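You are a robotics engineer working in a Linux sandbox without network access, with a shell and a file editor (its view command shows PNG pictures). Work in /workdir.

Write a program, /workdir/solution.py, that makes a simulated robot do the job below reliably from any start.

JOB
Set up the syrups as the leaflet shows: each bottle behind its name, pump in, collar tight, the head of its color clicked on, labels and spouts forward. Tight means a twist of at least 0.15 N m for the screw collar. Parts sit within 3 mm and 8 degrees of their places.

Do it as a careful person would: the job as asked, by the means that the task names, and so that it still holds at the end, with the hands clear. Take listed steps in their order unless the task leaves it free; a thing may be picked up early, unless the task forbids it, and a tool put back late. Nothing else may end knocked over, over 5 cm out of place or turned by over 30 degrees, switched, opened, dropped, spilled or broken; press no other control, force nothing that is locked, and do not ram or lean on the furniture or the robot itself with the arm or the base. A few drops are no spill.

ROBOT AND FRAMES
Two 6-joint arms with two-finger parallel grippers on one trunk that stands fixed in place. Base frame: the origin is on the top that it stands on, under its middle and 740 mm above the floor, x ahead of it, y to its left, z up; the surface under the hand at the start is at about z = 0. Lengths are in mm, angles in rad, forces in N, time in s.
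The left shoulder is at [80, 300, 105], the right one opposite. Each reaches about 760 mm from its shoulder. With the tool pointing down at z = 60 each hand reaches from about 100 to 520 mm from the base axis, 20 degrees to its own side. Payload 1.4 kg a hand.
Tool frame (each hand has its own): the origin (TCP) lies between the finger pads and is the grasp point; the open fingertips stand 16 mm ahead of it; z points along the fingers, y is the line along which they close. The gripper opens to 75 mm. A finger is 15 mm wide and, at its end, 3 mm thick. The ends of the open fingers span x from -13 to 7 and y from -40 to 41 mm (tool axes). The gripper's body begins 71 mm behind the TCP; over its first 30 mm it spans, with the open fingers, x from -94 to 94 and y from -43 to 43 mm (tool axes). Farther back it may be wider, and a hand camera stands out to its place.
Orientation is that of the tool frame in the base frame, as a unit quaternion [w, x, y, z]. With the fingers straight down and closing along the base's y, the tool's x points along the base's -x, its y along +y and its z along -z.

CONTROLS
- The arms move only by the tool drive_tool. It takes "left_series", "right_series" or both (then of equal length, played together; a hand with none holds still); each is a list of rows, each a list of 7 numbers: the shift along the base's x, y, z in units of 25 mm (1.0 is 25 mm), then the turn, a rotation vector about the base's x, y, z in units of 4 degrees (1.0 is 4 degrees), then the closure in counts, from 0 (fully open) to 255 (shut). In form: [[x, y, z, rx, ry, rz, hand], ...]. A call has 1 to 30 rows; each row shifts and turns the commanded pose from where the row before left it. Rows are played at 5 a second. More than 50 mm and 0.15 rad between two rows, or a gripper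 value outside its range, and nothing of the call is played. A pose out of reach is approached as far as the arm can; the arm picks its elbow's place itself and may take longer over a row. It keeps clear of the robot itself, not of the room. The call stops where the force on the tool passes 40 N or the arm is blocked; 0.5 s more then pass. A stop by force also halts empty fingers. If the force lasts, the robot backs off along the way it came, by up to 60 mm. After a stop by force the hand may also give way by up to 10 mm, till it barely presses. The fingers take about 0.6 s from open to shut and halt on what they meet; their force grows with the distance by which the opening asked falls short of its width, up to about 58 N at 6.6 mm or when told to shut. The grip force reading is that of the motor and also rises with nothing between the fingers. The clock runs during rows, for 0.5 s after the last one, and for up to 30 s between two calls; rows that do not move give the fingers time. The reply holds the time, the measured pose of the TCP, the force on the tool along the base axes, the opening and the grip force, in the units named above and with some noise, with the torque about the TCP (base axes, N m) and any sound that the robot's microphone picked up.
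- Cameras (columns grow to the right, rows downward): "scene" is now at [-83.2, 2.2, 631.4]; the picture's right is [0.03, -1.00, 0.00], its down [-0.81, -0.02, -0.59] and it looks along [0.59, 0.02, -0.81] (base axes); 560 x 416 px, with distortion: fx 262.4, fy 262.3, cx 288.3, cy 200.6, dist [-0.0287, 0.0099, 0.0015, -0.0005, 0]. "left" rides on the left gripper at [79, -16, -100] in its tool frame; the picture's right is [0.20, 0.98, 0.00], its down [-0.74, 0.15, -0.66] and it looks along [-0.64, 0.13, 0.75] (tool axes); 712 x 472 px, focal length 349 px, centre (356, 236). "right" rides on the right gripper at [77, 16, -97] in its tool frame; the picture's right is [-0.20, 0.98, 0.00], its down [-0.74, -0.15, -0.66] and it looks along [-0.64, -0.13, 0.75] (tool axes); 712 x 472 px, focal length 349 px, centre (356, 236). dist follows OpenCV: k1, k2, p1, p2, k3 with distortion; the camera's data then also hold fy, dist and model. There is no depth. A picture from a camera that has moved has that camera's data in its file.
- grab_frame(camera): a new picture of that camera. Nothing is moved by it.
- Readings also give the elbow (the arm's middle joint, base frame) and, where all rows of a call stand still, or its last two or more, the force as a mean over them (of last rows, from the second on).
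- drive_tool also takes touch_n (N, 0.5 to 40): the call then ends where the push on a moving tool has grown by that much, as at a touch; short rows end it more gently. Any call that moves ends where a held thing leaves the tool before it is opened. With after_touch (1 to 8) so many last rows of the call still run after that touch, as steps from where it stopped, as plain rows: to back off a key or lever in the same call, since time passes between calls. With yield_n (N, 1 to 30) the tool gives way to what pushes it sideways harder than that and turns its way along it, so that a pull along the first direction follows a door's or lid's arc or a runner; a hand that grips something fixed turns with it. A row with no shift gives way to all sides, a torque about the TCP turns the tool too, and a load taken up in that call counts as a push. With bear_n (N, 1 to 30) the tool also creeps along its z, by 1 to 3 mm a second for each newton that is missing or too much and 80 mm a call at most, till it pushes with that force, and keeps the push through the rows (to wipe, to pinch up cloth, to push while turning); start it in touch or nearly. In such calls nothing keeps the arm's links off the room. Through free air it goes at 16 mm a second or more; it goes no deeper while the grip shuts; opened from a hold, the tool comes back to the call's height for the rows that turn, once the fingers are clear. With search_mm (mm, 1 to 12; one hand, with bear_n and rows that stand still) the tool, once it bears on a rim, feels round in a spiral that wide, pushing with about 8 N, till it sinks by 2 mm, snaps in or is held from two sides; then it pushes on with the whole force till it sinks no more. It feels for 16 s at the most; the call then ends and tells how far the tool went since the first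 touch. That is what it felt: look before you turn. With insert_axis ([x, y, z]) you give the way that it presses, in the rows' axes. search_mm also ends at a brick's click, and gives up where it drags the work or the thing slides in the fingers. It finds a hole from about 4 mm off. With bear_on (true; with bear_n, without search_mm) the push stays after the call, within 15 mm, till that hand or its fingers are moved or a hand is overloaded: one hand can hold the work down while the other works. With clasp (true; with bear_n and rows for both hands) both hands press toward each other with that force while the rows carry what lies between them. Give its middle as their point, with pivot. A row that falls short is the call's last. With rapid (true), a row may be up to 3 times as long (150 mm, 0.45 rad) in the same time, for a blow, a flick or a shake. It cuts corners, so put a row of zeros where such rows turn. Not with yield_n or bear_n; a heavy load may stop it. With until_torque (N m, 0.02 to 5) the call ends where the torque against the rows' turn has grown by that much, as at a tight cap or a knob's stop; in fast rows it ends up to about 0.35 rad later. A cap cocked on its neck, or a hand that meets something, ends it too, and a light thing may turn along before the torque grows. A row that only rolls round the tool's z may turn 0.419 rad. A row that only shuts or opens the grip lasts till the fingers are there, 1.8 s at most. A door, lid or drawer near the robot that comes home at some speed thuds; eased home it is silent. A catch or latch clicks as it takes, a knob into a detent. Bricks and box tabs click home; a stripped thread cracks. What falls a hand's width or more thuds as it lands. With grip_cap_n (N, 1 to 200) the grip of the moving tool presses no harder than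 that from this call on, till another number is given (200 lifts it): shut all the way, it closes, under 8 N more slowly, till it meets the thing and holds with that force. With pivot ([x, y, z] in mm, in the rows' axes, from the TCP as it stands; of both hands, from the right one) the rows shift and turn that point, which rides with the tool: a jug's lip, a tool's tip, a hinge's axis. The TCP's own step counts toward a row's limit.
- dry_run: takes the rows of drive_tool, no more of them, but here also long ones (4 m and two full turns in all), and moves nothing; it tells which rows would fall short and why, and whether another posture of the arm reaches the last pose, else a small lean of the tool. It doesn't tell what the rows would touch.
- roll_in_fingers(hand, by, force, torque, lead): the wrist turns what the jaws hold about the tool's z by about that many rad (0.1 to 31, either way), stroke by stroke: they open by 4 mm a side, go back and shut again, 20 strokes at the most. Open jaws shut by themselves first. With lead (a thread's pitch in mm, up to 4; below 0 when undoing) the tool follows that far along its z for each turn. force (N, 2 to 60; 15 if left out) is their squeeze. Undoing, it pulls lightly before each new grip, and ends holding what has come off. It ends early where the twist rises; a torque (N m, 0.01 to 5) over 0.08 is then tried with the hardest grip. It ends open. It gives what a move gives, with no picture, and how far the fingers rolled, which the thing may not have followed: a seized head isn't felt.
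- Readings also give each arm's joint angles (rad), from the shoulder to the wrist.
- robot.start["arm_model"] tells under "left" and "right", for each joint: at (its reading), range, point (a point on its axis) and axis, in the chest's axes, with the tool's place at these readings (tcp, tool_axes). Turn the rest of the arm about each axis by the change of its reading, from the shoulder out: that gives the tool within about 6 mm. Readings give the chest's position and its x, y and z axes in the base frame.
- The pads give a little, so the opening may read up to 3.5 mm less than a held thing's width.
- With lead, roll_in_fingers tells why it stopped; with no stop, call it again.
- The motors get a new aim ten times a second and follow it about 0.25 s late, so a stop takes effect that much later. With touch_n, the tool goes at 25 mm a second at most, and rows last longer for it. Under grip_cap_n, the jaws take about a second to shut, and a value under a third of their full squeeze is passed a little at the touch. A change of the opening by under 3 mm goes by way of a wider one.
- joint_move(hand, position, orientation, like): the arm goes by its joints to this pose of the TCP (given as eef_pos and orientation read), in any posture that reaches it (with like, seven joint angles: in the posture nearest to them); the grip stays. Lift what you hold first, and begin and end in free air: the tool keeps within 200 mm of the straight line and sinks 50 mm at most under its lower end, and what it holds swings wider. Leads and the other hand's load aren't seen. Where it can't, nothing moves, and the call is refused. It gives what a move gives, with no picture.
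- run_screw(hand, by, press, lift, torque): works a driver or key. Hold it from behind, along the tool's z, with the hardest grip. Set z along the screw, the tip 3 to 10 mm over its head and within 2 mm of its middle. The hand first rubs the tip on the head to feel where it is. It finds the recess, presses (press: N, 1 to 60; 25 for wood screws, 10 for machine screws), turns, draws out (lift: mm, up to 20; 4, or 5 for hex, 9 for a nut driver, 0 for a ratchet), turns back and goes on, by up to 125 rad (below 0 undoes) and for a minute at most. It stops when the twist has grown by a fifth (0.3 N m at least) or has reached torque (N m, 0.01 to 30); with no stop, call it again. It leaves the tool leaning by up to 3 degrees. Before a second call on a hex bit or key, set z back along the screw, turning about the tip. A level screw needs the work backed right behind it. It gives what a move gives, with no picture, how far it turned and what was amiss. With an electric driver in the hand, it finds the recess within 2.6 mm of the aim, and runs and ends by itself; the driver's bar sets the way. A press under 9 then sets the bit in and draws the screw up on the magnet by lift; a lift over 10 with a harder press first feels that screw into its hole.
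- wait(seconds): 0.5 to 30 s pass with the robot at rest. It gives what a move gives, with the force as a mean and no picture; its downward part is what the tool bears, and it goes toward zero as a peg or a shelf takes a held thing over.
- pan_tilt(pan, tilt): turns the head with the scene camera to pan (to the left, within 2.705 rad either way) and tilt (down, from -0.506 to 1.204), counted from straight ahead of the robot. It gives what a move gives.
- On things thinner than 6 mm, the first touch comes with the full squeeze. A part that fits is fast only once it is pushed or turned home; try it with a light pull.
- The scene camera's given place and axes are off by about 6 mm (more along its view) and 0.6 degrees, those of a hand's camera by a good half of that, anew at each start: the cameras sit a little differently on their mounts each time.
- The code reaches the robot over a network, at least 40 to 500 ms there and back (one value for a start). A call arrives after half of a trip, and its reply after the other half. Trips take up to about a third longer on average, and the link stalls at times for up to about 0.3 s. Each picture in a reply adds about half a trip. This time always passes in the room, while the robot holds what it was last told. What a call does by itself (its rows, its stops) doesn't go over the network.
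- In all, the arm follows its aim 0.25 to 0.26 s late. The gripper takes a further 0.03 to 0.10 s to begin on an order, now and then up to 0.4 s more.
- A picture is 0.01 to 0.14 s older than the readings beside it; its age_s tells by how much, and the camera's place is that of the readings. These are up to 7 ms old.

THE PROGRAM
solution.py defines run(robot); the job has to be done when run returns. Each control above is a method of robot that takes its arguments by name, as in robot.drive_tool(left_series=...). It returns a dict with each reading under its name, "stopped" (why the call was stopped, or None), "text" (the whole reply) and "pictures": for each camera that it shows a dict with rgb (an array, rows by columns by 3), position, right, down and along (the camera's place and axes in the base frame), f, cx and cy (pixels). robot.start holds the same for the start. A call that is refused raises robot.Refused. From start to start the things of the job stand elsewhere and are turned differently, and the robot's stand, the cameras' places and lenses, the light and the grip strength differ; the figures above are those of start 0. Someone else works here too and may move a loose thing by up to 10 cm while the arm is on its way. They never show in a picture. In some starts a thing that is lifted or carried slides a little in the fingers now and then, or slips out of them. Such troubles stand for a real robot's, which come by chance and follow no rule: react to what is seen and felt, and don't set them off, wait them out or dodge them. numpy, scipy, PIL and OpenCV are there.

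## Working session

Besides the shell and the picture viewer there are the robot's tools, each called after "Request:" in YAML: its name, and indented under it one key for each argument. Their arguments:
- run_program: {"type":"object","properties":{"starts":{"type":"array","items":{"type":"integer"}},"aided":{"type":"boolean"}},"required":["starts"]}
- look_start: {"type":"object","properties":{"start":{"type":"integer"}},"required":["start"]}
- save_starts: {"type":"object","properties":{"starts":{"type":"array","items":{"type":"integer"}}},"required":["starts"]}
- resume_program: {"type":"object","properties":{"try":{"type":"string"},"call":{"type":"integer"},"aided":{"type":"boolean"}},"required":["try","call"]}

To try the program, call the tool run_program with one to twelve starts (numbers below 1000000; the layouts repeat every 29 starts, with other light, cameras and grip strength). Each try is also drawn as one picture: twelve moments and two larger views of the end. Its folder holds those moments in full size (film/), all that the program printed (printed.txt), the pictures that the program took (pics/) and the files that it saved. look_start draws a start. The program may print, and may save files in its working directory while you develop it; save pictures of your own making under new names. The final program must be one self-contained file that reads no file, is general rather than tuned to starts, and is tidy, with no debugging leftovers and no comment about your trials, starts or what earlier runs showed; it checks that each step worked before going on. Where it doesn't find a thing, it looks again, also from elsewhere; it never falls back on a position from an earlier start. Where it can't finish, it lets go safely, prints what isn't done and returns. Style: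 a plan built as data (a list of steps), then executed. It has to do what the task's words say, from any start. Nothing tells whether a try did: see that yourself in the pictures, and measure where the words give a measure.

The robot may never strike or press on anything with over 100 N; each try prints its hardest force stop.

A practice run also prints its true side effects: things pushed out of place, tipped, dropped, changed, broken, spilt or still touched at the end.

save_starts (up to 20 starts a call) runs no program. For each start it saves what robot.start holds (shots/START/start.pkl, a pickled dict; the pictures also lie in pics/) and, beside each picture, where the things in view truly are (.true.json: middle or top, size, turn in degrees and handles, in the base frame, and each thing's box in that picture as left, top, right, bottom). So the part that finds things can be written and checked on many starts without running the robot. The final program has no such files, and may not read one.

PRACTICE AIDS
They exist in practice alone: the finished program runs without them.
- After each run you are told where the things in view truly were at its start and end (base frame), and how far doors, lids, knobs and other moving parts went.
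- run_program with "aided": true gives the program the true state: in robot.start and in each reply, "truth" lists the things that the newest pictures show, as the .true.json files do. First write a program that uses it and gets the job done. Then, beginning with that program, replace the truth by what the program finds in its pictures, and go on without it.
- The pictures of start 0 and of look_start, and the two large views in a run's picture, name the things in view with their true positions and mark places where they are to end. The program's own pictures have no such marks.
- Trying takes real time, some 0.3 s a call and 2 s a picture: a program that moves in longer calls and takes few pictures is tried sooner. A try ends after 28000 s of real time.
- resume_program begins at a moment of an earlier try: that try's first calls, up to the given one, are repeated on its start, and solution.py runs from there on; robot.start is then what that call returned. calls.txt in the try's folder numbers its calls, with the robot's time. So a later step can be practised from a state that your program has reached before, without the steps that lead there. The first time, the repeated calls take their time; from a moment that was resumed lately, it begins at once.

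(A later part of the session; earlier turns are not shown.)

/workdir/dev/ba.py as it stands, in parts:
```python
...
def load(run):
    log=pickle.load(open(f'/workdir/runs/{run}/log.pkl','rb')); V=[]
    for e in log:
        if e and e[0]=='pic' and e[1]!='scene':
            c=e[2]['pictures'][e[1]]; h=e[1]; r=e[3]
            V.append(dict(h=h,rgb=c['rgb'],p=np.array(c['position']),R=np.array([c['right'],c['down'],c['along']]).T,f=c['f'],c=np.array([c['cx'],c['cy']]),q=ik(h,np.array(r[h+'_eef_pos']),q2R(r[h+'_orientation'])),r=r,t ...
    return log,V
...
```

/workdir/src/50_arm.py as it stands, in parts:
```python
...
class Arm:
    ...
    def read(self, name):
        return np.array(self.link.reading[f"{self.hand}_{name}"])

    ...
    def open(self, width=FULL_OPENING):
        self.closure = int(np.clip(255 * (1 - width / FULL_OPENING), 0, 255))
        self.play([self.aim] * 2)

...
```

```bash
cd /workdir; cat src/20_view.py src/30_shapes.py
```

```text
# ---------------------------------------------------------------- pictures

HUES = {"lemon": 85, "raspberry": -8, "mint": 143, "lavender": -68}
LEAST_COLOUR = {"lemon": (0.55, 1.0), "raspberry": (0.5, 0.85),
                "mint": (0.42, 0.7), "lavender": (0.3, 0.55)}

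# A finger's corners: x and z in the tool frame, y outward from its inner face.
FINGER_PIECES = (
    [(6, 0, 16), (-7, 0, 16), (6, 3, 16), (-13, 0, 7), (6, 0, -9), (-27, 0, -9), (6, 7, -9)],
    [(6, 0, -9), (-27, 1, -9), (6, 7, -9), (-75, 3, -62), (6, 3, -62), (6, 24, -50), (6, 25, -66)],
)
PALM_CORNERS = [(x, y, z) for x in (6, -88) for y in (-52, 52) for z in (-62, -90)]


class View:
    """A picture with the camera's pose, and what the camera's own hand hides in it."""

    def __init__(self, picture, camera, tool=None, opening=0.0):
        self.rgb = picture["rgb"]
        self.focal = vec(picture["f"], picture.get("fy", picture["f"]))
        self.centre = vec(picture["cx"], picture["cy"]) - 0.5
        self.radial = np.asarray(picture.get("dist", (0, 0)), float)[:2]
        self.camera, self.tool, self.opening = camera, tool, opening
        self._maps = {}

    def _stretch(self, xy):
        r2 = np.minimum((xy ** 2).sum(-1, keepdims=True), 4.0)
        return 1 + self.radial[0] * r2 + self.radial[1] * r2 ** 2

    def project(self, points, camera=None):
        camera = camera or self.camera
        local = (points - camera.p) @ camera.R
        xy = local[..., :2] / np.maximum(local[..., 2:], 1e-2)
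        return xy * self._stretch(xy) * self.focal + self.centre

    def rays(self, pixels):
        seen = xy = (np.asarray(pixels, float) - self.centre) / self.focal
        for _ in range(4):
            xy = seen / self._stretch(xy)
        return unit(np.concatenate([xy, np.ones_like(xy[..., :1])], -1) @ self.camera.R.T)

    def at_height(self, pixels, z):
        rays = self.rays(pixels)
        return self.camera.p + rays * (z - self.camera.p[2]) / np.minimum(rays[..., 2:], -1e-3)

    def silhouette(self, pieces):
        """A mask of convex pieces, each given by its corners in the base frame."""
        mask = np.zeros(self.rgb.shape[:2], np.uint8)
        for corners in pieces:
            if ((corners - self.camera.p) @ self.camera.R[:, 2]).min() > 5:
                pixels = np.clip(self.project(corners), -5000, 5000).round().astype(np.int32)
                cv2.fillConvexPoly(mask, cv2.convexHull(pixels), 1)
        return mask

    def map(self, name):
        if name not in self._maps:
            self._maps[name] = self._make_map(name).astype(np.float32)
        return self._maps[name]

    def _make_map(self, name):
        if name == "smooth":
            return cv2.GaussianBlur(self.rgb.astype(np.float32), (0, 0), 0.7)
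        if name == "grey":
            return self.map("smooth").mean(2)
        if name == "chroma":
            log = np.log(self.map("smooth") + 4)
            return np.dstack([log[..., 0] - log[..., 1] - 0.19, log[..., 1] - log[..., 2] - 0.22])
        if name == "open":
            if self.tool is None:
                return np.ones(self.rgb.shape[:2])
            pieces = [(np.array(piece) + (0, self.opening / 2, 0)) * (1, side, 1)
                      for piece in FINGER_PIECES for side in (1, -1)] + [PALM_CORNERS]
            hand = self.silhouette([self.tool(piece) for piece in pieces])
            return 1 - cv2.dilate(hand, np.ones((5, 5), np.uint8))
        if name == "dark":
            value = self.map("smooth").max(2)
            return ramp(value / np.percentile(value[::4, ::4], 90), 0.55, 0.3)
        chroma = self.map("chroma")
        off = np.abs(wrap(np.arctan2(chroma[..., 1], chroma[..., 0]) - HUES[name] * DEG))
        return ramp(norm(chroma), *LEAST_COLOUR[name]) * ramp(off, 32 * DEG, 20 * DEG)

    def sample(self, name, pixels):
        pixels = np.asarray(pixels, np.float32)
        flat = np.clip(pixels.reshape(-1, 2), -10, 5000)
        grid = np.resize(flat, (len(flat) // 1000 + 1, 1000, 2))
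        values = cv2.remap(self.map(name), grid, None, cv2.INTER_LINEAR)
        values = values.reshape((-1,) + values.shape[2:])[:len(flat)]
        return values.reshape(pixels.shape[:-1] + values.shape[1:])

    def shows(self, pixels):
        """Which pixels lie inside the picture and are not hidden by the hand."""
        size = self.rgb.shape[1::-1]
        inside = ((pixels > 2) & (pixels < np.array(size) - 3)).all(-1)
        return inside & (self.sample("open", pixels) > 0.5)


# ------------------------------------------------------------ edge fitting

@dataclass
class Edge:
    """Points along an expected edge, with its direction and the way out of the surface.

    look names the map in which the inner side stands out, or is "any" or "ridge"."""
    points: np.ndarray
    along: np.ndarray
    outward: np.ndarray
    look: str


def line_edge(start, end, outward, look, count=8):
    start, end = vec(*start), vec(*end)
    steps = (np.arange(count)[:, None] + 0.5) / count
    return Edge(start + steps * (end - start), np.tile(unit(end - start), (count, 1)),
                np.tile(vec(*outward), (count, 1)), look)


def arc_edge(radius, z, first, last, look, outward=None, count=14):
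    """An arc about the z axis; the way out is away from the axis unless it is given."""
    angles = first + (np.arange(count) + 0.5) / count * (last - first)
    radial = np.stack([np.cos(angles), np.sin(angles), 0 * angles], 1)
    out = radial if outward is None else np.tile(outward, (count, 1))
    return Edge(radius * radial + z * UP, radial[:, [1, 0, 2]] * (-1, 1, 1), out, look)


def facing(eye, radius):
    """The range of angles over which a cylinder about the z axis faces the eye."""
    half = np.arccos(min(radius / max(np.hypot(eye[0], eye[1]), 1e-6), 0.99))
    return bearing(eye) - half, bearing(eye) + half


def side_edges(eye, radius, low, high, look, count=8, top_radius=None):
    return [line_edge(radius * toward(a) + low * UP, (top_radius or radius) * toward(a) + high * UP,
                      toward(a), look, count) for a in facing(eye, radius)]


def end_edge(eye, radius, z, sign, look, count=14):
    """The outline of a cylinder's top (sign 1) or bottom (sign -1)."""
    first, last = facing(eye, radius)
    if (eye[2] - z) * sign > 0:
        first, last = last, first + 2 * np.pi
    return arc_edge(radius, z, first, last, look, sign * UP, count)


def moved(edges, by):
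    return [Edge(e.points + by, e.along, e.outward, e.look) for e in edges]


def shape_pixels(view, shape, pose, camera=None):
    eye = pose.inverse()((camera or view.camera).p)
    return view.project(pose(np.vstack([e.points for e in shape(eye)])), camera)


def match_edges(view, shape, pose, reach, hidden=None):
    """Search across each expected edge point for the picture's edge.

    Gives the pixels found, the directions searched, how clear each find is (0 to 1),
    and which points were in sight."""
    edges = shape(pose.inverse()(view.camera.p))
    points, along, outward = (np.vstack([getattr(e, k) for e in edges])
                              for k in ("points", "along", "outward"))
    looks = np.concatenate([[e.look] * len(e.points) for e in edges])
    pixels = view.project(pose(points))
    across = unit(view.project(pose(points + 0.1 * along)) - pixels)[:, ::-1] * (1, -1)
    out = view.project(pose(points + 0.1 * outward)) - pixels
    across *= np.where((across * out).sum(1) < 0, -1, 1)[:, None]
    offsets = np.arange(-reach - 3, reach + 3.1, 0.5)
    track = pixels[:, None] + offsets[:, None] * across[:, None]
    colour = view.sample("smooth", track)
    shown = view.shows(track)

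    def ahead(values, steps):
        return np.roll(values, -steps, 1)

    change = norm(ahead(colour, 1) - ahead(colour, -1))
    gate = np.ones_like(change)
    for look in set(looks) - {"any"}:
        rows = looks == look
        if look == "ridge":
            grey = colour[rows].mean(2)
            change[rows] = np.maximum(2 * grey - ahead(grey, 4) - ahead(grey, -4), 0)
            gate[rows] = ramp(grey - np.maximum(ahead(grey, 5), ahead(grey, -5)), 0, 4)
        else:
            like = view.sample(look, track[rows])
            gate[rows] = ahead(like, -5) * (1 - 0.85 * ahead(like, 5))
    clear = gate * change / np.sqrt(colour.mean(2) + 20) * ahead(shown, 3) * ahead(shown, -3)
    peak = (change >= ahead(change, 1)) & (change > ahead(change, -1)) & (abs(offsets) <= reach)
    score = np.sqrt(clear) * peak * np.exp(-0.7 * (offsets / reach) ** 2)
    rows, best = np.arange(len(points)), np.clip(score.argmax(1), 1, len(offsets) - 2)
    before, at, after = (change[rows, best + k] for k in (-1, 0, 1))
    fine = np.clip(0.25 * (after - before) / np.maximum(2 * at - before - after, 1e-6), -0.3, 0.3)
    in_sight = shown[:, len(offsets) // 2]
    if hidden is not None:
        in_sight = in_sight & ~hidden(view, pose(points))
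    weight = ramp(clear[rows, best], 0.15, 0.7) * peak[rows, best] * in_sight
    return pixels + (offsets[best] + fine)[:, None] * across, across, weight, in_sight


@dataclass
class Fit:
    pose: Pose
    support: float      # the share of the edge points in sight that met an edge
    count: int          # how many met one


def fit_shape(shape, guess, spread, views, reaches=(12, 8, 5, 3, 2), hidden=None):
    """Move a shape from its guessed pose until its edges lie on those in the views.

    spread: how far the guess may be off in x, y, z (mm) and about these axes (degrees)."""
    spread = vec(*spread) * vec(1, 1, 1, DEG, DEG, DEG)
    free = np.eye(6)[spread > 0] * spread
    x = np.zeros(len(free))
    for reach in reaches:
        found, across, weight, in_sight = (np.concatenate(part) for part in zip(
            *[match_edges(v, shape, guess.nudged(x @ free), reach, hidden) for v in views]))

        def misses(x):
            pixels = np.vstack([shape_pixels(v, shape, guess.nudged(x @ free)) for v in views])
            return ((pixels - found) * across).sum(1)

        miss = misses(x)
        slope = np.array([(misses(x + 1e-3 * e) - miss) / 1e-3 for e in np.eye(len(x))]).T
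        for scale in np.geomspace(reach, max(0.15 * reach, 0.6), 5):
            w = weight / (1 + (miss / scale) ** 2) ** 2
            step = -np.linalg.solve(slope.T * w @ slope + np.eye(len(x)), slope.T @ (w * miss) + x)
            x, miss = x + step, miss + slope @ step
    met = int(((abs(miss) < 1.5) & (weight > 0.1)).sum())
    return Fit(guess.nudged(x @ free), met / max(in_sight.sum(), 1), met)


# ------------------------------------------------------------------ shapes
# Each thing's frame has its origin in the middle of its foot, z up, and x toward its back.

FLAVOURS = tuple(HUES)
CUP_SPACING, CUP_RADIUS, CUP_RIM, CUP_FLOOR = 80.0, 29.7, 44.0, 14.0
BOARD_FRONT, BOARD_BACK, BOARD_HALF = -54.5, 38.0, 165.0
TAG_FOOT, TAG_TOP, TAG_HALF = (-53.9, 16.4), (-35.1, 34.8), 36.0
BOTTLE_RADIUS, BOTTLE_HEIGHT, NECK_RADIUS = 26.0, 155.0, 14.0
SLEEVE = (33.0, 97.0)
PUMP_FLANGE, PUMP_BOSS, PUMP_LENGTH = 126.0, 148.0, 170.0
STAND_TOP, PUMP_SPACING = 135.0, 50.0
COLLAR_RADIUS, COLLAR_HEIGHT = 17.8, 20.0
HEAD_RADIUS, SKIRT_RADIUS, HEAD_HEIGHT, SPOUT_LENGTH = 13.0, 10.6, 24.0, 41.0


def finger_shape(opening):
    outline = (((-17.6, 0.1, 2), (-48.1, 2.1, -32), (-1, 0, 1), 20),
               ((6.2, 7.7, -12), (6.2, 21.9, -46), (0, 1, 0), 16),
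               ((6.0, 3.45, 12), (6.0, 6.25, -4), (0, 1, 0), 12),
               ((6.0, 0.8, 15.8), (6.0, 2.0, 15.8), (0, 0, 1), 3))
    half = vec(0, opening / 2, 0)
    edges = [line_edge((start + half) * side, (end + half) * side, out * side, "dark", count)
             for start, end, out, count in outline for side in (vec(1, 1, 1), vec(1, -1, 1))]
    return lambda eye: edges


def cup_offset(slot):
    return vec(0, (1.5 - slot) * CUP_SPACING, 0)


def rack_shape(names):
    """names: the flavour on each tag, from left to right."""
    (foot_x, foot_z), (top_x, top_z) = TAG_FOOT, TAG_TOP

    def shape(eye):
        edges = [line_edge((BOARD_FRONT, -160, 0), (BOARD_FRONT, 160, 0), (-1, 0, -1), "dark", 16)]
        for slot, name in enumerate(names):
            cup = [arc_edge(CUP_RADIUS, CUP_RIM, 0, 2 * np.pi, "ridge", count=20),
                   line_edge((foot_x, -32, foot_z), (foot_x, 32, foot_z), (-1, 0, -1), name),
                   line_edge((top_x, -32, top_z), (top_x, 32, top_z), (1, 0, 1), name),
                   line_edge((BOARD_BACK, -40, CUP_FLOOR), (BOARD_BACK, 40, CUP_FLOOR),
                             (1, 0, 1), "dark", 5)]
            cup += [line_edge((foot_x, s * TAG_HALF, foot_z), (top_x, s * TAG_HALF, top_z),
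                              (0, s, 0), name, 5) for s in (1, -1)]
            edges += moved(cup, cup_offset(slot))
        return edges
    return shape


def bottle_shape(name):
    def shape(eye):
        front = facing(eye, BOTTLE_RADIUS)
        return side_edges(eye, BOTTLE_RADIUS, *SLEEVE, name, 14) + [
            arc_edge(BOTTLE_RADIUS, SLEEVE[0], *front, name, -UP),
            arc_edge(BOTTLE_RADIUS, SLEEVE[1], *front, name, UP)]
    return shape


def collar_shape(eye):
    return side_edges(eye, COLLAR_RADIUS, 2, 18, "dark", 6) + [
        end_edge(eye, 17.0, COLLAR_HEIGHT, 1, "dark", 18), end_edge(eye, 17.2, 0, -1, "dark", 18)]


def head_body_shape(name):
    def shape(eye):
        return side_edges(eye, SKIRT_RADIUS, 1, 12, name, 6) + [
            end_edge(eye, SKIRT_RADIUS, 0, -1, name), end_edge(eye, HEAD_RADIUS, 23.2, 1, name)]
    return shape
```

```bash
cd /workdir; cat src/40_calib.py src/50_arm.py
```

```text
# ------------------------------------------------------------- calibration

# How far an arm may be off: joint zeros, its base's place, and its camera on the hand.
ARM_SPREAD = np.concatenate([vec(1.5, 1.5, 1.5, 4, 4, 4) * DEG, [10, 10, 10], vec(.3, .3, .01) * DEG,
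                             [5, 5, 5], vec(.4, .4, .4) * DEG])
VIEW_SLACK = vec(0.3, 0.3, 0.3, 0.06 * DEG, 0.06 * DEG, 0.06 * DEG)


def read_pose(reply, hand):
    w, x, y, z = reply[hand + "_orientation"]
    return Pose(vec(*reply[hand + "_eef_pos"]), Rotation.from_quat([x, y, z, w]).as_matrix())


def read_camera(picture):
    axes = np.array([picture["right"], picture["down"], picture["along"]]).T
    return Pose(vec(*picture["position"]), Rotation.from_matrix(axes).as_matrix())


class ArmModel:
    """Relates the motors' angles to where the fingers and the camera truly are."""

    def __init__(self, start, hand):
        self.hand = hand
        joints = np.array(start["arm_model"][hand]["point"])
        self.base = vec(joints[0, 0], joints[0, 1], joints[1, 2] + round(start["chest position"][2]))
        self.given_mount = read_pose(start, hand).inverse() @ read_camera(start["pictures"][hand])
        self.errors = np.zeros(18)
        self.load = 0.0

    def foot(self, errors=None):
        return Pose(self.base).nudged((self.errors if errors is None else errors)[6:12])

    def mount(self, errors=None):
        return self.given_mount.nudged((self.errors if errors is None else errors)[12:])

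    def posture(self, q, errors=None):
        """The true pose of the tool and the true places of the joints."""
        errors = self.errors if errors is None else errors
        tool, points, _ = chain(np.zeros(3), q + errors[:6] + sag(self.base, q, self.load))
        foot = self.foot(errors)
        return foot @ tool, foot(points)

    def tool(self, q, errors=None):
        return self.posture(q, errors)[0]

    def camera(self, q, errors=None):
        return self.tool(q, errors) @ self.mount(errors)

    def motors_for(self, pose):
        q = solve_joints(np.zeros(3), self.foot().inverse() @ pose)
        if q is None:
            return None
        q = q - self.errors[:6]
        return q - sag(self.base, q, self.load)

    def view(self, picture, opening):
        q = solve_joints(self.base, read_camera(picture) @ self.given_mount.inverse())
        view = View(picture, self.camera(q), self.tool(q), opening)
        view.model, view.q = self, q
        return view

    def fit_mount(self, views):
        """Place the camera on the hand by the outline of the open fingers."""
        first = views[0]
        picture = dict(rgb=np.mean([v.rgb for v in views], 0), f=first.focal[0],
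                       cx=first.centre[0] + 0.5, cy=first.centre[1] + 0.5)
        mean, shape = View(picture, self.given_mount), finger_shape(first.opening)
        fits = [fit_shape(shape, Pose(self.given_mount.R @ shift), (5, 5, 5, .3, .3, .3), [mean])
                for shift in itertools.product((-4, 0, 4), (-4, 0, 4), (-10, 0, 10))]
        best = max(fits, key=lambda fit: match_edges(mean, shape, fit.pose, 1)[2].sum())
        self.errors[12:] = self.given_mount.gap_to(best.pose.inverse() @ self.given_mount)
        return best.support > 0.85


def find_tracks(views):
    """Points seen in three or more views: their places, and (view, point, pixel) of each sighting."""
    sift = cv2.SIFT_create(1500, contrastThreshold=0.015, enable_precise_upscale=True)
    pixels, looks = [], []
    for view in views:
        mask = cv2.erode(view.map("open").astype(np.uint8), np.ones((21, 21), np.uint8))
        keys, described = sift.detectAndCompute(cv2.cvtColor(view.rgb, cv2.COLOR_RGB2GRAY), mask)
        pixels.append(np.array([k.pt for k in keys]))
        looks.append(unit(np.sqrt(described)) if len(keys) > 20 else None)
    parent = {}

    def root(node):
        while parent.setdefault(node, node) != node:
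            node = parent[node]
        return node

    for i, j in itertools.combinations([k for k, d in enumerate(looks) if d is not None], 2):
        apart = 2 - 2 * looks[i] @ looks[j].T
        nearest, two = apart.argmin(1), np.partition(apart, 1, axis=1)
        mine = np.flatnonzero((two[:, 0] < 0.6 * two[:, 1])
                              & (apart.argmin(0)[nearest] == np.arange(len(nearest))))
        if len(mine) < 15:
            continue
        a, b = ((pixels[k][m] - views[k].centre) / views[k].focal
                for k, m in ((i, mine), (j, nearest[mine])))
        agree = cv2.findEssentialMat(a, b, np.eye(3), cv2.RANSAC, 0.99, 0.003, 100)[1]
        if agree is not None and agree.sum() >= 15:
            for m in mine[agree.ravel() > 0]:
                parent[root((i, m))] = root((j, nearest[m]))
    groups = {}
    for node in list(parent):
        groups.setdefault(root(node), []).append(node)
    points, sightings = [], []
    for group in groups.values():
        if len(group) < 3 or len({i for i, _ in group}) < len(group):
            continue
        rays = np.array([views[i].rays(pixels[i][m]) for i, m in group])
        eyes = np.array([views[i].camera.p for i, _ in group])
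        across = np.eye(3) - rays[:, :, None] * rays[:, None]
        if np.linalg.eigvalsh(across.sum(0))[0] < 0.03:
            continue
        point = np.linalg.solve(across.sum(0), np.einsum("nij,nj->i", across, eyes))
        depth = ((point - eyes) * rays).sum(1)
        if 60 < depth.min() < 1000 and (depth > 0.97 * norm(point - eyes)).all():
            sightings += [(i, len(points), *pixels[i][m]) for i, m in group]
            points.append(point)
    return np.reshape(points, (-1, 3)), np.reshape(sightings, (-1, 4))


def pixel_slopes(view, points):
    """How the points' pixels change with their place (n, 2, 3) and with the camera (n, 2, 6)."""
    reach = points - view.camera.p
    local = reach @ view.camera.R
    flat = np.concatenate([np.tile(np.eye(2), (len(points), 1, 1)),
                           -(local[:, :2] / local[:, 2:])[:, :, None]], 2)
    by_place = flat * (view.focal[0] / local[:, 2])[:, None, None] @ view.camera.R.T
    return by_place, np.concatenate([-by_place, np.cross(by_place, reach[:, None])], 2)


class Calibration:
    """Adjusts both arm models until all their pictures agree with each other and with the table."""

    def __init__(self, models, views):
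        self.models, self.views = models, views
        self.spreads = []
        for model in models:
            placed = model.fit_mount([v for v in views if v.model is model])
            self.spreads.append(ARM_SPREAD * np.repeat([1, 0.1 if placed else 1, 0.5], [12, 3, 3]))
        self.expected = [model.errors.copy() for model in models]
        for view in views:
            view.camera, view.tool = view.model.camera(view.q), view.model.tool(view.q)
        self.points, self.sightings = find_tracks(views)
        if len(self.points) < 60:
            raise Failure("too little texture in view to calibrate the arms")
        for scale in np.geomspace(25, 0.7, 12):
            self.step(scale, [], 0)

    def anchor(self, things):
        """Tie the models to the table by things that are known to stand on it."""
        for reach in (8, 6, 4, 3, 2, 2):
            self.step(0.7, things, reach)

    def step(self, scale, things, reach):
        """One Gauss-Newton step over the cameras, the arm errors, the things and the points."""
        arms_at = 6 * len(self.views)
        things_at = arms_at + 18 * len(self.models)
        size = things_at + 3 * len(things)
        normal, pull = 1e-3 * np.eye(size), np.zeros(size)
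        point_normal = np.tile(1e-3 * np.eye(3), (len(self.points), 1, 1))
        point_pull = np.zeros((len(self.points), 3))
        coupling = np.zeros((len(self.points), 3, size))

        def add(columns, slope, miss, weight):
            normal[np.ix_(columns, columns)] += slope.T * weight @ slope
            pull[columns] -= slope.T @ (weight * miss)

        for i, view in enumerate(self.views):
            own = np.arange(6 * i, 6 * i + 6)
            seen = self.sightings[self.sightings[:, 0] == i]
            which = seen[:, 1].astype(int)
            miss = view.project(self.points[which]) - seen[:, 2:]
            weight = 4 / (1 + (norm(miss) / scale) ** 2)
            by_place, by_camera = pixel_slopes(view, self.points[which])
            add(own, by_camera.reshape(-1, 6), miss.ravel(), np.repeat(weight, 2))
            weighted = by_place.transpose(0, 2, 1) * weight[:, None, None]
            point_normal[which] += weighted @ by_place
            point_pull[which] -= np.einsum("nij,nj->ni", weighted, miss)
            coupling[which, :, 6 * i:6 * i + 6] = weighted @ by_camera

            model = view.model
            told = model.camera(view.q)
            by_errors = np.array([told.gap_to(model.camera(view.q, model.errors + e))
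                                  for e in 1e-4 * np.eye(18)]).T / 1e-4
            miss = told.gap_to(view.camera)
            trust = 1 / (1 + norm(miss / VIEW_SLACK) ** 2 / (25 * scale ** 2 + 12))
            add(np.r_[own, arms_at + 18 * self.models.index(model) + np.arange(18)],
                np.hstack([np.eye(6), -by_errors]), miss, trust / VIEW_SLACK ** 2)

            for k, thing in enumerate(things):
                found, across, weight, _ = match_edges(view, thing.shape, thing.pose, reach)
                eye = thing.pose.inverse()(view.camera.p)
                points = thing.pose(np.vstack([e.points for e in thing.shape(eye)]))
                use = weight > 0
                miss = ((view.project(points) - found) * across).sum(1)[use]
                by_place, by_camera = (np.einsum("ni,nij->nj", across[use], s)
                                       for s in pixel_slopes(view, points[use]))
                by_turn = (by_place * np.cross(UP, points[use] - thing.pose.p)).sum(1)
                add(np.r_[own, things_at + 3 * k + np.arange(3)],
                    np.column_stack([by_camera, by_place[:, :2], by_turn * thing.has_corners]), miss,
                    0.5 * weight[use] / (1 + (miss / (0.4 * reach)) ** 2) ** 2)
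        for k, model in enumerate(self.models):
            add(arms_at + 18 * k + np.arange(18), np.eye(18), model.errors - self.expected[k],
                self.spreads[k] ** -2.0)
        inverse = np.linalg.inv(point_normal)
        solved = (inverse @ coupling).reshape(-1, size)
        change = np.linalg.solve(normal - coupling.reshape(-1, size).T @ solved,
                                 pull - solved.T @ point_pull.ravel())
        self.points += np.einsum("nij,nj->ni", inverse, point_pull - coupling @ change)
        for k, model in enumerate(self.models):
            model.errors += change[arms_at + 18 * k:][:18]
        for i, view in enumerate(self.views):
            view.camera = view.camera.nudged(change[6 * i:][:6])
            view.tool = view.camera @ view.model.mount().inverse()
        for k, thing in enumerate(things):
            x, y, turn = change[things_at + 3 * k:][:3]
            thing.pose = thing.pose.nudged(vec(x, y, 0, 0, 0, turn))

    def misfit(self):
        """The typical distance between a camera as seen and as the arm model gives it."""
        return np.median([norm(v.model.camera(v.q).p - v.camera.p) for v in self.views])


# ------------------------------------------------------------------ motion

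FULL_OPENING = 75.0
ROW_UNITS = vec(25, 25, 25, 4 * DEG, 4 * DEG, 4 * DEG)
ROW_TURN = 0.11


def between(start, goal, count):
    gap = start.gap_to(goal)
    return [start.nudged(gap * t) for t in np.linspace(0, 1, count + 1)[1:]]


def paced(path, step):
    """Rows along a path of close poses, at most step mm apart, that start and stop gently."""
    gaps = np.array([a.gap_to(b) for a, b in zip(path, path[1:])])
    marks = np.cumsum(np.r_[0, np.maximum(norm(gaps[:, :3]) / step, norm(gaps[:, 3:]) / ROW_TURN) + 1e-6])
    count = int(np.ceil(marks[-1] + min(2.0, 2 * marks[-1])))
    speeds = np.minimum(np.minimum(np.arange(1, count + 1), np.arange(count, 0, -1)), 3)
    places = np.interp(np.cumsum(speeds) / speeds.sum() * marks[-1], marks, np.arange(len(path)))
    whole = np.minimum(places.astype(int), len(gaps) - 1)
    return [path[k].nudged(gaps[k] * (t - k)) for k, t in zip(whole, places)]


class Link:
    """The robot with its latest readings."""

    def __init__(self, robot):
        self.robot, self.reading = robot, robot.start

    def call(self, control, **arguments):
        try:
            reply = getattr(self.robot, control)(**arguments)
        except self.robot.Refused as refusal:
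            raise Failure(f"{control} was refused: {refusal}") from refusal
        if "clock" in reply:
            self.reading = reply
        return reply


class Arm:
    """Moves one hand by its true pose, as the arm's model gives it."""

    def __init__(self, link, hand):
        self.link, self.hand = link, hand
        self.side = 1 if hand == "left" else -1
        self.model = ArmModel(link.reading, hand)
        self.order = read_pose(link.reading, hand)
        self.closure = 0

    def read(self, name):
        return np.array(self.link.reading[f"{self.hand}_{name}"])

    @property
    def opening(self):
        return float(self.read("gripper_width"))

    @property
    def q(self):
        return solve_joints(self.model.base, read_pose(self.link.reading, self.hand))

    @property
    def pose(self):
        return self.model.tool(self.q)

    @property
    def aim(self):
        return self.model.tool(solve_joints(self.model.base, self.order))

    def play(self, poses, **options):
        """Send poses as rows. Gives the last reply; a stop of any kind ends the motion."""
        angles = [self.model.motors_for(pose) for pose in poses]
        if min(map(joint_room, angles)) < -0.01:
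            raise Failure(f"a pose is out of the {self.hand} arm's reach")
        orders = [chain(self.model.base, q)[0] for q in angles]
        for first in range(0, len(orders), 30):
            part = [self.order] + orders[first:first + 30]
            rows = [(a.gap_to(b) / ROW_UNITS).tolist() + [self.closure] for a, b in zip(part, part[1:])]
            reply = self.link.call("drive_tool", **{self.hand + "_series": rows}, **options)
            self.order = read_pose(reply, self.hand) if reply["stopped"] else part[-1]
            if reply["stopped"]:
                raise Failure(f"the {self.hand} arm was stopped: {reply['stopped']}")
        return reply

    def follow(self, path, step=30, rest=1, **options):
        rows = paced([self.aim] + path, step)
        return self.play(rows + rows[-1:] * rest, **options)

    def line(self, goal, step=15, rest=1, **options):
        return self.follow([goal], step, rest, **options)

    def shift(self, by, step=15, rest=1):
        return self.line(self.aim.shifted(by), step, rest)

    def settle(self, goal, tolerance=0.7, point=np.zeros(3), step=15, tries=7):
        """Steer by the readings until a point of the tool frame is where the goal puts it."""
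        for attempt in range(tries):
            gap = self.pose.gap_to(goal)
            miss = goal(point) - self.pose(point)
            if norm(miss * (1, 1, 0.6)) < tolerance and norm(gap[3:]) < 1.2 * DEG:
                break
            if attempt and norm(gap[3:]) < 1.2 * DEG:
                gap = np.r_[miss, 0, 0, 0]
            self.line(self.aim.nudged(gap * (0.65 if norm(miss) < 4 else 1)), step)
        return goal(point) - self.pose(point)

    def open(self, width=FULL_OPENING):
        self.closure = int(np.clip(255 * (1 - width / FULL_OPENING), 0, 255))
        self.play([self.aim] * 2)

    def shut(self, force):
        self.closure = 255
        self.play([self.aim] * 3, grip_cap_n=force)
        return self.opening

    def look(self):
        picture = self.link.call("grab_frame", camera=self.hand)["pictures"][self.hand]
        return self.model.view(picture, self.opening)
```

```bash
cd /workdir; cat dev/tools.py; cut -c1-400 dev/x2.py; cat dev/e6.py; cat dev/pv.py; cat tmp/t.py; cat dev/e1.py; ls runs; ls shots/0 shots/0/pics
```

```text
import pickle,glob,sys,time,json
for f in sorted(glob.glob('/workdir/src/[1-9]*.py')): exec(compile(open(f).read(),f,'exec'))
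np.set_printoptions(precision=2,suppress=True,linewidth=220)
def bright(v,g=1.5): return (255*np.clip(v.rgb*(g/255),0,1)**.8).astype(np.uint8)
def overlay(v,items,S=1,crop=None,g=1.5,mask=False):
    im=bright(v,g)
    if mask: im[cv2.Canny((v.map('open')*255).astype(np.uint8),50,100)>0]=(255,0,0)
    im=cv2.resize(im,None,fx=S,fy=S,interpolation=cv2.INTER_CUBIC);P=[]
    for shape,pose in items:
        px=shape_pixels(v,shape,pose);P.append(px); f,a,w,s=match_edges(v,shape,pose,2)
        for p,ww,ss in zip(px,w,s):
            if abs(p).max()<3000: cv2.circle(im,tuple(((p+.5)*S*8-4).astype(int)),8 if S>1 else 5,(0,255,255) if ww>.1 else (255,0,255) if ss else (90,90,255),-1,cv2.LINE_AA,3)
    if crop:
        c=np.clip(np.median(np.vstack(P),0),crop,np.array(v.rgb.shape[1::-1])-crop); im=im[int((c[1]-crop[1])*S):int((c[1]+crop[1])*S),int((c[0]-crop[0])*S):int((c[0]+crop[0])*S)]
    return np.ascontiguousarray(im[::-1,::-1]) if v.tool is not None else im
def tile(rows,f='/workdir/tmp/a.png'):
    def pad(i,h,w): return np.pad(i,((0,h-i.shape[0]),(0,w-i.shape[1]),(0,0)))
    R=[np.hstack([pad(i,max(j.shape[0] for j in r),i.shape[1]+2) for i in r]) for r in rows if r]
    cv2.imwrite(f,np.vstack([pad(r,r.shape[0]+2,max(j.shape[1] for j in R)) for r in R])[...,::-1])
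def fit_free(make,x0,sig,views,reaches=(8,5,3,2,2),hidden=None):
    "make(x)->(shape,pose)"
    x0=np.array(x0,float);sig=np.array(sig,float);z=np.zeros(len(x0))
    for reach in reaches:
        found,across,weight,ins=(np.concatenate(p) for p in zip(*[match_edges(v,*make(x0+z*sig),reach,hidden) for v in views]))
        f=lambda z:((np.vstack([shape_pixels(v,*make(x0+z*sig)) for v in views])-found)*across).sum(1)
        r=f(z);J=np.array([(f(z+1e-3*e)-r)/1e-3 for e in np.eye(len(z))]).T
        for s in np.geomspace(reach,max(.15*reach,.6),5):
            w=weight/(1+(r/s)**2)**2;d=-np.linalg.solve(J.T*w@J+np.eye(len(z)),J.T@(w*r)+z);z=z+d;r=r+J@d
    print('  support %.2f'%(((abs(r)<1.5)&(weight>.1)).sum()/ins.sum()),'med %.2f'%np.median(abs(r[weight>.1])),end=' ')
    return x0+z*sig
def oldviews(run):
    g={};exec(open('/workdir/dev/cal0.py').read(),g)
    return [View(dict(rgb=v['rgb'],f=349.,cx=356,cy=236),Pose(v['p'],v['R']),Pose(v['tp'],v['tR']),v['r'][v['h']+'_gripper_width']) for v in g['calviews'](run)]
def cal0():
    L,E,P=pickle.load(open('/workdir/tmp/cal0.pkl','rb'))
    V=[]
    for d in L:
        v=View(dict(rgb=d['rgb'],f=349.,cx=356,cy=236),Pose(*d['cam']),Pose(*d['tool']),d['w']);v.h=d['h'];V.append(v)
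    return V,E,P
import sys,pickle
ERR=None
class Spy:
    def __init__(s,robot): s.r=robot;s.start=robot.start;s.Refused=robot.Refused;s.log=[('start',{},robot.start)]
    def __getattr__(s,n):
        def f(**k):
            r=getattr(s.r,n)(**k);s.log.append((n,k,r))
            extra=[l for l in r['text'].split('\n') if not l.startswith(('left_','right_','clock','chest','head pan'))and 'allow a turn' not in l]
            if extra and n!='grab_frame': print('   #',len(s.log)-1,extra)
            return r
        return f
def run(robot):
    global spy
    sys.stdout=open("out.txt","w",buffering=1);np.set_printoptions(suppress=True,linewidth=200,precision=1)
    spy=Spy(robot);link=Link(spy);link.reading=START0;L,R=Arm(link,'left'),Arm(link,'right');link.call('wait',seconds=.5)
    for a in(L,R):
        a.order=read_pose(link.reading,a.hand);a.model.errors=np.array(ERR[a.hand]); a.closure=255 if a.read('finger_force')>3 else int(np.clip(255*(1-a.opening/75),0,255))
    try: main(L,R)
    finally: pickle.dump(spy.log,open('log.pkl','wb'))
def st(a,tag=''): print(len(spy.log)-1,tag,a.hand,a.pose.p,'lag',a.aim.gap_to(a.pose)/[1,1,1,DEG,DEG,DEG],'F',a.read('force'),'T',a.read('ft_torque').tolist(),'w',a.opening,a.read('finger_force'),'t',a.link.reading['clock'])
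def shiftof(c): return vec(-8.3-0.0057*c[1],6.4+0.006*(c[0]-250)+.001*c[1],0)
def truth(cam,c,r=45,name=''):
    T=spy.grab_frame(camera=cam)['truth']
    T=[dict(t,centre=t['centre']+shiftof(t['centre'])) for t in T];T=[t for t in T if norm(t['centre'][:2]-c[:2])<r and name in t['name']]
    print(len(spy.log)-1,'  TRUTH',*[f"{t['name'][-6:]} {t['centre']} yaw {t['yaw']} tilt {t['tilt']} {t['foot_top_z']} { {k:v for k,v in t.items() if k not in('name','centre','yaw','tilt','foot_top_z','size','box')} or ''};" for t in T]); return T
def tp(p,h,t): return tool_pose(p,h*DEG,t*DEG)
ERR= {'left': [-0.00017, 0.00844, -0.00507, 0.01685, -0.0157, 0.02815, -6.17165, 3.86258, -1.83889, -0.00608, -0.01433, -0.0, 6.49596, 0.42347, -3.69469, 0.00031, 0.00192, 0.00073], 'right': [0.01074, 0.0019, 0.0024, 0.03947, 0.01496, 0.06788, 4.06876, 3.10902, -0.42487, -0.00251, -0.0101, 0.0, 6.86171, 0.99075, -8.84077, 0.00076, -0.0048, -0.00693]}
START0={'stopped': None, 'clock': 0.0, 'left_eef_pos': [399.8, 297.4, 122.5], 'left_orientation': [0.004, -0.004, 1.0, -0.003], 'left_force': [-0.1, 0.5, 0.4], 'left_ft_torque': [0.0, -0.01, 0.0], 'left_gripper_width': 75.2, 'left_finger_force': 0.2, 'left_joint angles': [0.003, 0.431, 0.0, 1.309, 1.395, 1.566, 0.012], 'left_elbow': [188.4, 296.1, 344.0], 'right_eef_pos': [308.9, -296.9, 121.8], '
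def arc(a,ang,about,dz=0,**k):
    p=a.aim;n=int(abs(ang)/5)+1
    a.follow([p.swung(ang*DEG*t,about).shifted(dz*t*UP) for t in np.linspace(0,1,n+1)[1:]],**k)
def main(L,R):
    b=vec(324.9,-23.1,118)
    arc(R,105,b);R.settle(tp((*b[:2],181),100,30),1)
    H=tp(b,-12,90);L.line(H.shifted(-50*toward(-12*DEG)+20*UP));L.open(62);L.settle(H,1);truth('left',b,15);L.shut(35);st(L);truth('right',b,15);truth('scene',b,15)
    R.shut(25);st(R,'shut')
    def both(): st(R);print('      L',L.pose.p,L.read('ft_torque').tolist(),'R head',round(bearing(R.pose.R[:,1])/DEG-90,1))
    try: arc(R,-70,b,until_torque=.12)
    except Failure as e: print(e)
    both();truth('left',b,15);R.link.call('wait',seconds=.5);both()
    R.open(48);both();truth('left',b,15)
    R.order=read_pose(R.link.reading,'right');R.settle(tp((*b[:2],181),100,30),1);R.shut(50);L.shut(55);both()
    for i in range(18):
        arc(R,-4,b);both()
        if i%3==2: truth('left',b,15)
    R.open(48);truth('left',b,15);truth('scene',b,15)
import sys,pickle,glob,os,cv2,numpy as np
# pv.py run cols scale idx...
if os.path.exists('/workdir/tmp/a.png'): os.remove('/workdir/tmp/a.png')
log=pickle.load(open(glob.glob(f'/workdir/runs/{sys.argv[1]}*')[0]+'/log.pkl','rb'));cols=int(sys.argv[2]);S=float(sys.argv[3]);ims=[]
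for i in map(int,sys.argv[4:]):
    for c,p in log[i][2]['pictures'].items():
        im=(255*np.clip(p['rgb']*1.3/255,0,1)**.8).astype(np.uint8)
        im=cv2.resize(im if c=='scene' else im[::-1,::-1].copy(),(int(712*S),int(472*S)),interpolation=cv2.INTER_AREA if S<1 else cv2.INTER_CUBIC);cv2.putText(im,f'{i} {c}',(3,14),0,.5,(255,255,0));ims.append(im)
while len(ims)%cols: ims.append(ims[0]*0)
cv2.imwrite('/workdir/tmp/a.png',np.vstack([np.hstack(ims[k:k+cols]) for k in range(0,len(ims),cols)])[...,::-1])
exec(open('/workdir/dev/tools.py').read())
from types import SimpleNamespace as NS
def getviews(runs):
    out=[];M=None
    for run,n in runs:
        log=pickle.load(open(f'runs/{run}/log.pkl','rb'));st=log[0][1]
        M=M or {h:ArmModel(st,h) for h in('left','right')}
        out+=[M[e[1]].view(e[2]['pictures'][e[1]],e[3][e[1]+'_gripper_width']) for e in log if e and e[0]=='pic' and e[1]!='scene'][:n]
    return M,out,st
for runs,rk in (([('005_start0',99)],(334,10)),([('005_start22',99)],None),([('005_start13',99)],None)):
    M,V,st=getviews(runs);t=time.time()
    C=Calibration(list(M.values()),V);print(runs,len(C.points),'misfit',C.misfit(),time.time()-t,[e[12:]/[1,1,1,DEG,DEG,DEG] for e in C.expected],[s[12] for s in C.spreads])
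    def show():
        for m in M.values(): e=m.errors;print('   ',e[:6]/DEG,e[6:9],e[9:12]/DEG,e[12:15],e[15:]/DEG)
    show()
    T=[];heads=iter(FLAVOURS)
    for t in st['truth']:
        c=t['centre']
        if 'collar' in t['name']: T.append(NS(shape=collar_shape,pose=standing(*c[:2])))
        if 'head' in t['name']: T.append(NS(shape=head_body_shape(next(heads)),pose=standing(*(c+14*toward((t['yaw']+90)*DEG))[:2])))
        if 'bottle' in t['name']: T.append(NS(shape=bottle_shape(t['name'].split()[0]),pose=standing(*c[:2])))
    for t in T: t.has_corners=0;t.true=t.pose
    sh=max(itertools.product(range(-16,17,8),repeat=2),key=lambda s:sum(fit_shape(t.shape,t.pose.shifted(vec(*s,0)),(5,5,3,0,0,0),V[:26:2],(8,3)).count for t in T[4:9]))
    for t in T: t.pose=fit_shape(t.shape,t.pose.shifted(vec(*sh,0)),(8,8,0,0,0,0),V[:26]).pose
    if rk: T.append(NS(shape=rack_shape(FLAVOURS),pose=fit_shape(rack_shape(FLAVOURS),standing(*rk).shifted(vec(*sh,0)),(8,8,0,0,0,2),V[:26]).pose,true=standing(*rk),has_corners=1))
    t=time.time();C.anchor(T);print('  anchored',C.misfit(),time.time()-t);show()
    print('  ',np.array([t.pose.p-t.true.p for t in T])[:,:2].T.round(1))
    if len(runs)==2:
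        for v in V: v._maps={}
        pickle.dump(([dict(rgb=v.rgb,cam=(v.camera.p,v.camera.R),tool=(v.tool.p,v.tool.R),w=v.opening,h=v.model.hand) for v in V],{h:m.errors for h,m in M.items()},C.points),open('tmp/cal0.pkl','wb'))
def main(b):
    rng=np.random.default_rng(1)
    for h in ('left','right'):
        p=b.cmd[h][0]
        b.line(h,[p[0],p[1],150],ori(0,6)); b.line(h,[p[0],p[1],240],ori(0,28))
    b.swing('left',[150,560,240],ori(70,25))
    b.swing('right',[150,-560,240],ori(-70,25))
    b.pic('scene')
    for h,s in (('right',-1),('left',1)):
        for (p,yaw,tilt,roll) in [((280,0,200),50,15,0),((300,0,150),0,0,0),((280,0,100),0,0,0),((280,50*s,100),25,0,0),((300,100*s,120),50,0,0),((250,0,120),0,20,0),((330,0,200),20,25,0),((330,0,230),45,25,45),((330,0,300),45,42,30),((350,0,170),45,15,60),((350,-60*s,170),45,25,60),((200,0,100),0,10,0),((200,0,150),20,15,0),((300,-60*s,100),-20,0,0),((300,0,150),0,0,0)]:
            R=ori(-s*yaw,tilt,-s*roll)
            if margin(ik(h,np.array(p,float),R))<0.01: print('skip',p,ik(h,np.array(p,float),R)); continue
            b.swing(h,p,R); b.pic(h)
        b.swing(h,(280,0,240),ori(-s*50,25))
        b.swing(h,[150,560*s,240],ori(70*s,25))
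002_start1
004_start0
005_start0
005_start13
005_start22
006_start0
007_start0
008_start0
009_start0
010_start0
011_start0
012_start0
013_start0
014_start0
015_start0
016_start0
017_start0
shots/0:
pics
start.pkl

shots/0/pics:
000_left.json
000_left.png
000_left.true.json
000_right.json
000_right.png
000_right.true.json
000_scene.json
000_scene.png
000_scene.true.json
```

View /workdir/start0/pics/000_scene.png

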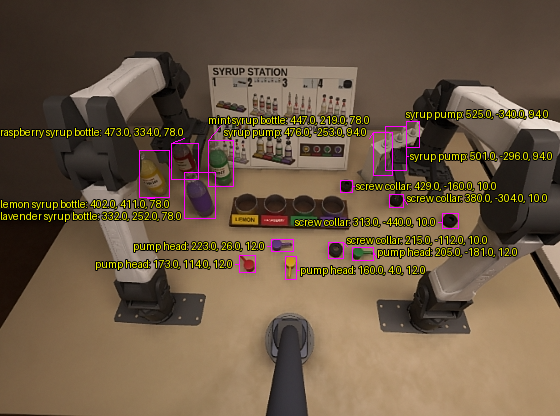

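```bash
cd /workdir; cat > dev/lay.py <<'E'
import json,glob,numpy as np
def layout(s):
    T=[]
    for c in('scene','left','right'):
        for t in json.load(open(f'/workdir/shots/{s}/pics/000_{c}.true.json'))['things']:
            if not any(u['name']==t['name'] and np.allclose(u['centre'],t['centre'],atol=2) for u in T): T.append(t)
    return T
E
python3 -c "
exec(open('dev/lay.py').read())
import collections
for s in range(29):
    T=layout(s);c=collections.Counter(t['name'].split()[-1] for t in T);print(s,dict(c))
for t in layout(3): print(t)
"; ls runs/017_start0; cat runs/017_start0/printed.txt | head
```

```text
0 {'bottle': 4, 'pump': 4, 'collar': 4, 'head': 4}
1 {'bottle': 4, 'pump': 4, 'collar': 4, 'head': 4}
2 {'bottle': 4, 'pump': 4, 'collar': 4, 'head': 4}
3 {'bottle': 4, 'pump': 4, 'collar': 3, 'head': 4, 'stand': 1}
4 {'bottle': 4, 'pump': 4, 'collar': 4, 'head': 4}
5 {'bottle': 4, 'pump': 4, 'collar': 4, 'head': 4}
6 {'bottle': 4, 'pump': 4, 'collar': 4, 'head': 4}
7 {'bottle': 4, 'pump': 4, 'collar': 4, 'head': 4}
8 {'bottle': 4, 'pump': 4, 'collar': 4, 'head': 4}
9 {'bottle': 4, 'pump': 4, 'collar': 4, 'head': 4}
10 {'bottle': 4, 'pump': 4, 'collar': 3, 'head': 4, 'stand': 1}
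11 {'bottle': 4, 'pump': 4, 'collar': 3, 'head': 4, 'rack': 1}
12 {'bottle': 4, 'pump': 4, 'collar': 4, 'head': 4}
13 {'bottle': 4, 'pump': 4, 'collar': 4, 'head': 4}
14 {'bottle': 4, 'pump': 4, 'collar': 4, 'head': 4}
15 {'bottle': 4, 'pump': 4, 'collar': 4, 'head': 4}
16 {'bottle': 4, 'pump': 4, 'collar': 4, 'head': 4}
17 {'bottle': 4, 'pump': 4, 'collar': 4, 'head': 4}
18 {'bottle': 4, 'pump': 4, 'collar': 4, 'head': 4}
19 {'bottle': 4, 'pump': 4, 'collar': 4, 'head': 4}
20 {'bottle': 4, 'pump': 4, 'collar': 4, 'head': 4}
21 {'bottle': 4, 'pump': 4, 'collar': 4, 'head': 4}
22 {'bottle': 4, 'pump': 4, 'collar': 4, 'head': 4}
23 {'bottle': 4, 'pump': 4, 'collar': 4, 'head': 4}
24 {'bottle': 4, 'pump': 4, 'collar': 4, 'head': 4}
25 {'bottle': 4, 'pump': 4, 'collar': 4, 'head': 4}
26 {'bottle': 4, 'pump': 4, 'collar': 3, 'head': 4, 'stand': 1}
27 {'bottle': 4, 'pump': 4, 'collar': 4, 'head': 4}
28 {'bottle': 4, 'pump': 4, 'collar': 4, 'head': 4}
{'name': 'lemon syrup bottle', 'centre': [540.0, 361.0, 78.0], 'size': [52.0, 52.0, 155.0], 'yaw': -71.0, 'tilt': 0, 'foot_top_z': [0.0, 155.0], 'box': [121, 167, 150, 198]}
{'name': 'syrup pump', 'centre': [573.0, -323.0, 94.0], 'size': [26.0, 26.0, 170.0], 'yaw': -94.0, 'tilt': 0, 'foot_top_z': [9.0, 179.0], 'box': [381, 117, 392, 151]}
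{'name': 'raspberry syrup bottle', 'centre': [396.0, 218.0, 78.0], 'size': [52.0, 52.0, 155.0], 'yaw': -114.0, 'tilt': 0, 'foot_top_z': [0.0, 155.0], 'box': [161, 185, 196, 238]}
{'name': 'syrup pump', 'centre': [570.0, -373.0, 94.0], 'size': [26.0, 26.0, 170.0], 'yaw': -94.0, 'tilt': 0, 'foot_top_z': [9.0, 179.0]}
{'name': 'mint syrup bottle', 'centre': [503.0, 95.0, 78.0], 'size': [52.0, 52.0, 155.0], 'yaw': -83.0, 'tilt': 0, 'foot_top_z': [0.0, 155.0], 'box': [220, 150, 245, 202]}
{'name': 'syrup pump', 'centre': [566.0, -423.0, 94.0], 'size': [26.0, 26.0, 170.0], 'yaw': -94.0, 'tilt': 0, 'foot_top_z': [9.0, 179.0], 'box': [409, 117, 430, 167]}
{'name': 'lavender syrup bottle', 'centre': [386.0, 135.0, 78.0], 'size': [52.0, 52.0, 155.0], 'yaw': 73.0, 'tilt': 0, 'foot_top_z': [0.0, 155.0], 'box': [199, 185, 228, 239]}
{'name': 'syrup pump', 'centre': [563.0, -473.0, 94.0], 'size': [26.0, 26.0, 170.0], 'yaw': -94.0, 'tilt': 0, 'foot_top_z': [9.0, 179.0], 'box': [432, 118, 449, 154]}
{'name': 'screw collar', 'centre': [313.0, -310.0, 10.0], 'size': [36.0, 36.0, 20.0], 'yaw': -119.0, 'tilt': 0, 'foot_top_z': [0.0, 20.0], 'box': [392, 232, 409, 248]}
{'name': 'pump head', 'centre': [236.0, -136.0, 12.0], 'size': [26.0, 54.0, 24.0], 'yaw': -33.0, 'tilt': 0, 'foot_top_z': [0.0, 24.0], 'box': [325, 264, 347, 281]}
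{'name': 'screw collar', 'centre': [428.0, -306.0, 10.0], 'size': [36.0, 36.0, 20.0], 'yaw': -76.0, 'tilt': 0, 'foot_top_z': [0.0, 20.0], 'box': [378, 196, 393, 212]}
{'name': 'pump head', 'centre': [245.0, 57.0, 12.0], 'size': [26.0, 54.0, 24.0], 'yaw': -74.0, 'tilt': 0, 'foot_top_z': [0.0, 24.0], 'box': [241, 265, 254, 288]}
{'name': 'pump head', 'centre': [227.0, -253.0, 12.0], 'size': [26.0, 54.0, 24.0], 'yaw': -20.0, 'tilt': 0, 'foot_top_z': [0.0, 24.0], 'box': [376, 265, 401, 279]}
{'name': 'screw collar', 'centre': [422.0, -461.0, 10.0], 'size': [36.0, 36.0, 20.0], 'yaw': -100.0, 'tilt': 0, 'foot_top_z': [0.0, 20.0], 'box': [434, 195, 450, 209]}
{'name': 'pump head', 'centre': [247.0, -20.0, 12.0], 'size': [26.0, 54.0, 24.0], 'yaw': -118.0, 'tilt': 0, 'foot_top_z': [0.0, 24.0], 'box': [277, 261, 292, 284]}
{'name': 'drying stand', 'centre': [568.0, -398.0, 68.0], 'size': [220.0, 80.0, 135.0], 'yaw': -94.0, 'tilt': 0, 'foot_top_z': [0.0, 135.0], 'box': [362, 127, 458, 178]}
calls.txt
film
film.png
log.pkl
out.txt
pics
printed.txt
solution.py
```

```bash
cd /workdir; df -h . | tail -1; rm -f tmp/a.png; python3 -c "
import cv2,numpy as np
I=[(255*np.clip(cv2.imread(f'shots/{s}/pics/000_scene.png')*1.3/255,0,1)**.8).astype(np.uint8)[30:330,60:520] for s in (1,3,5,8,11,14,17,20,23,25,26,28)]
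cv2.imwrite('tmp/a.png',np.vstack([np.hstack(I[k:k+4]) for k in (0,4,8)]))"
```

```text
/dev/vda        252G  2.3G   79G   3% /
```

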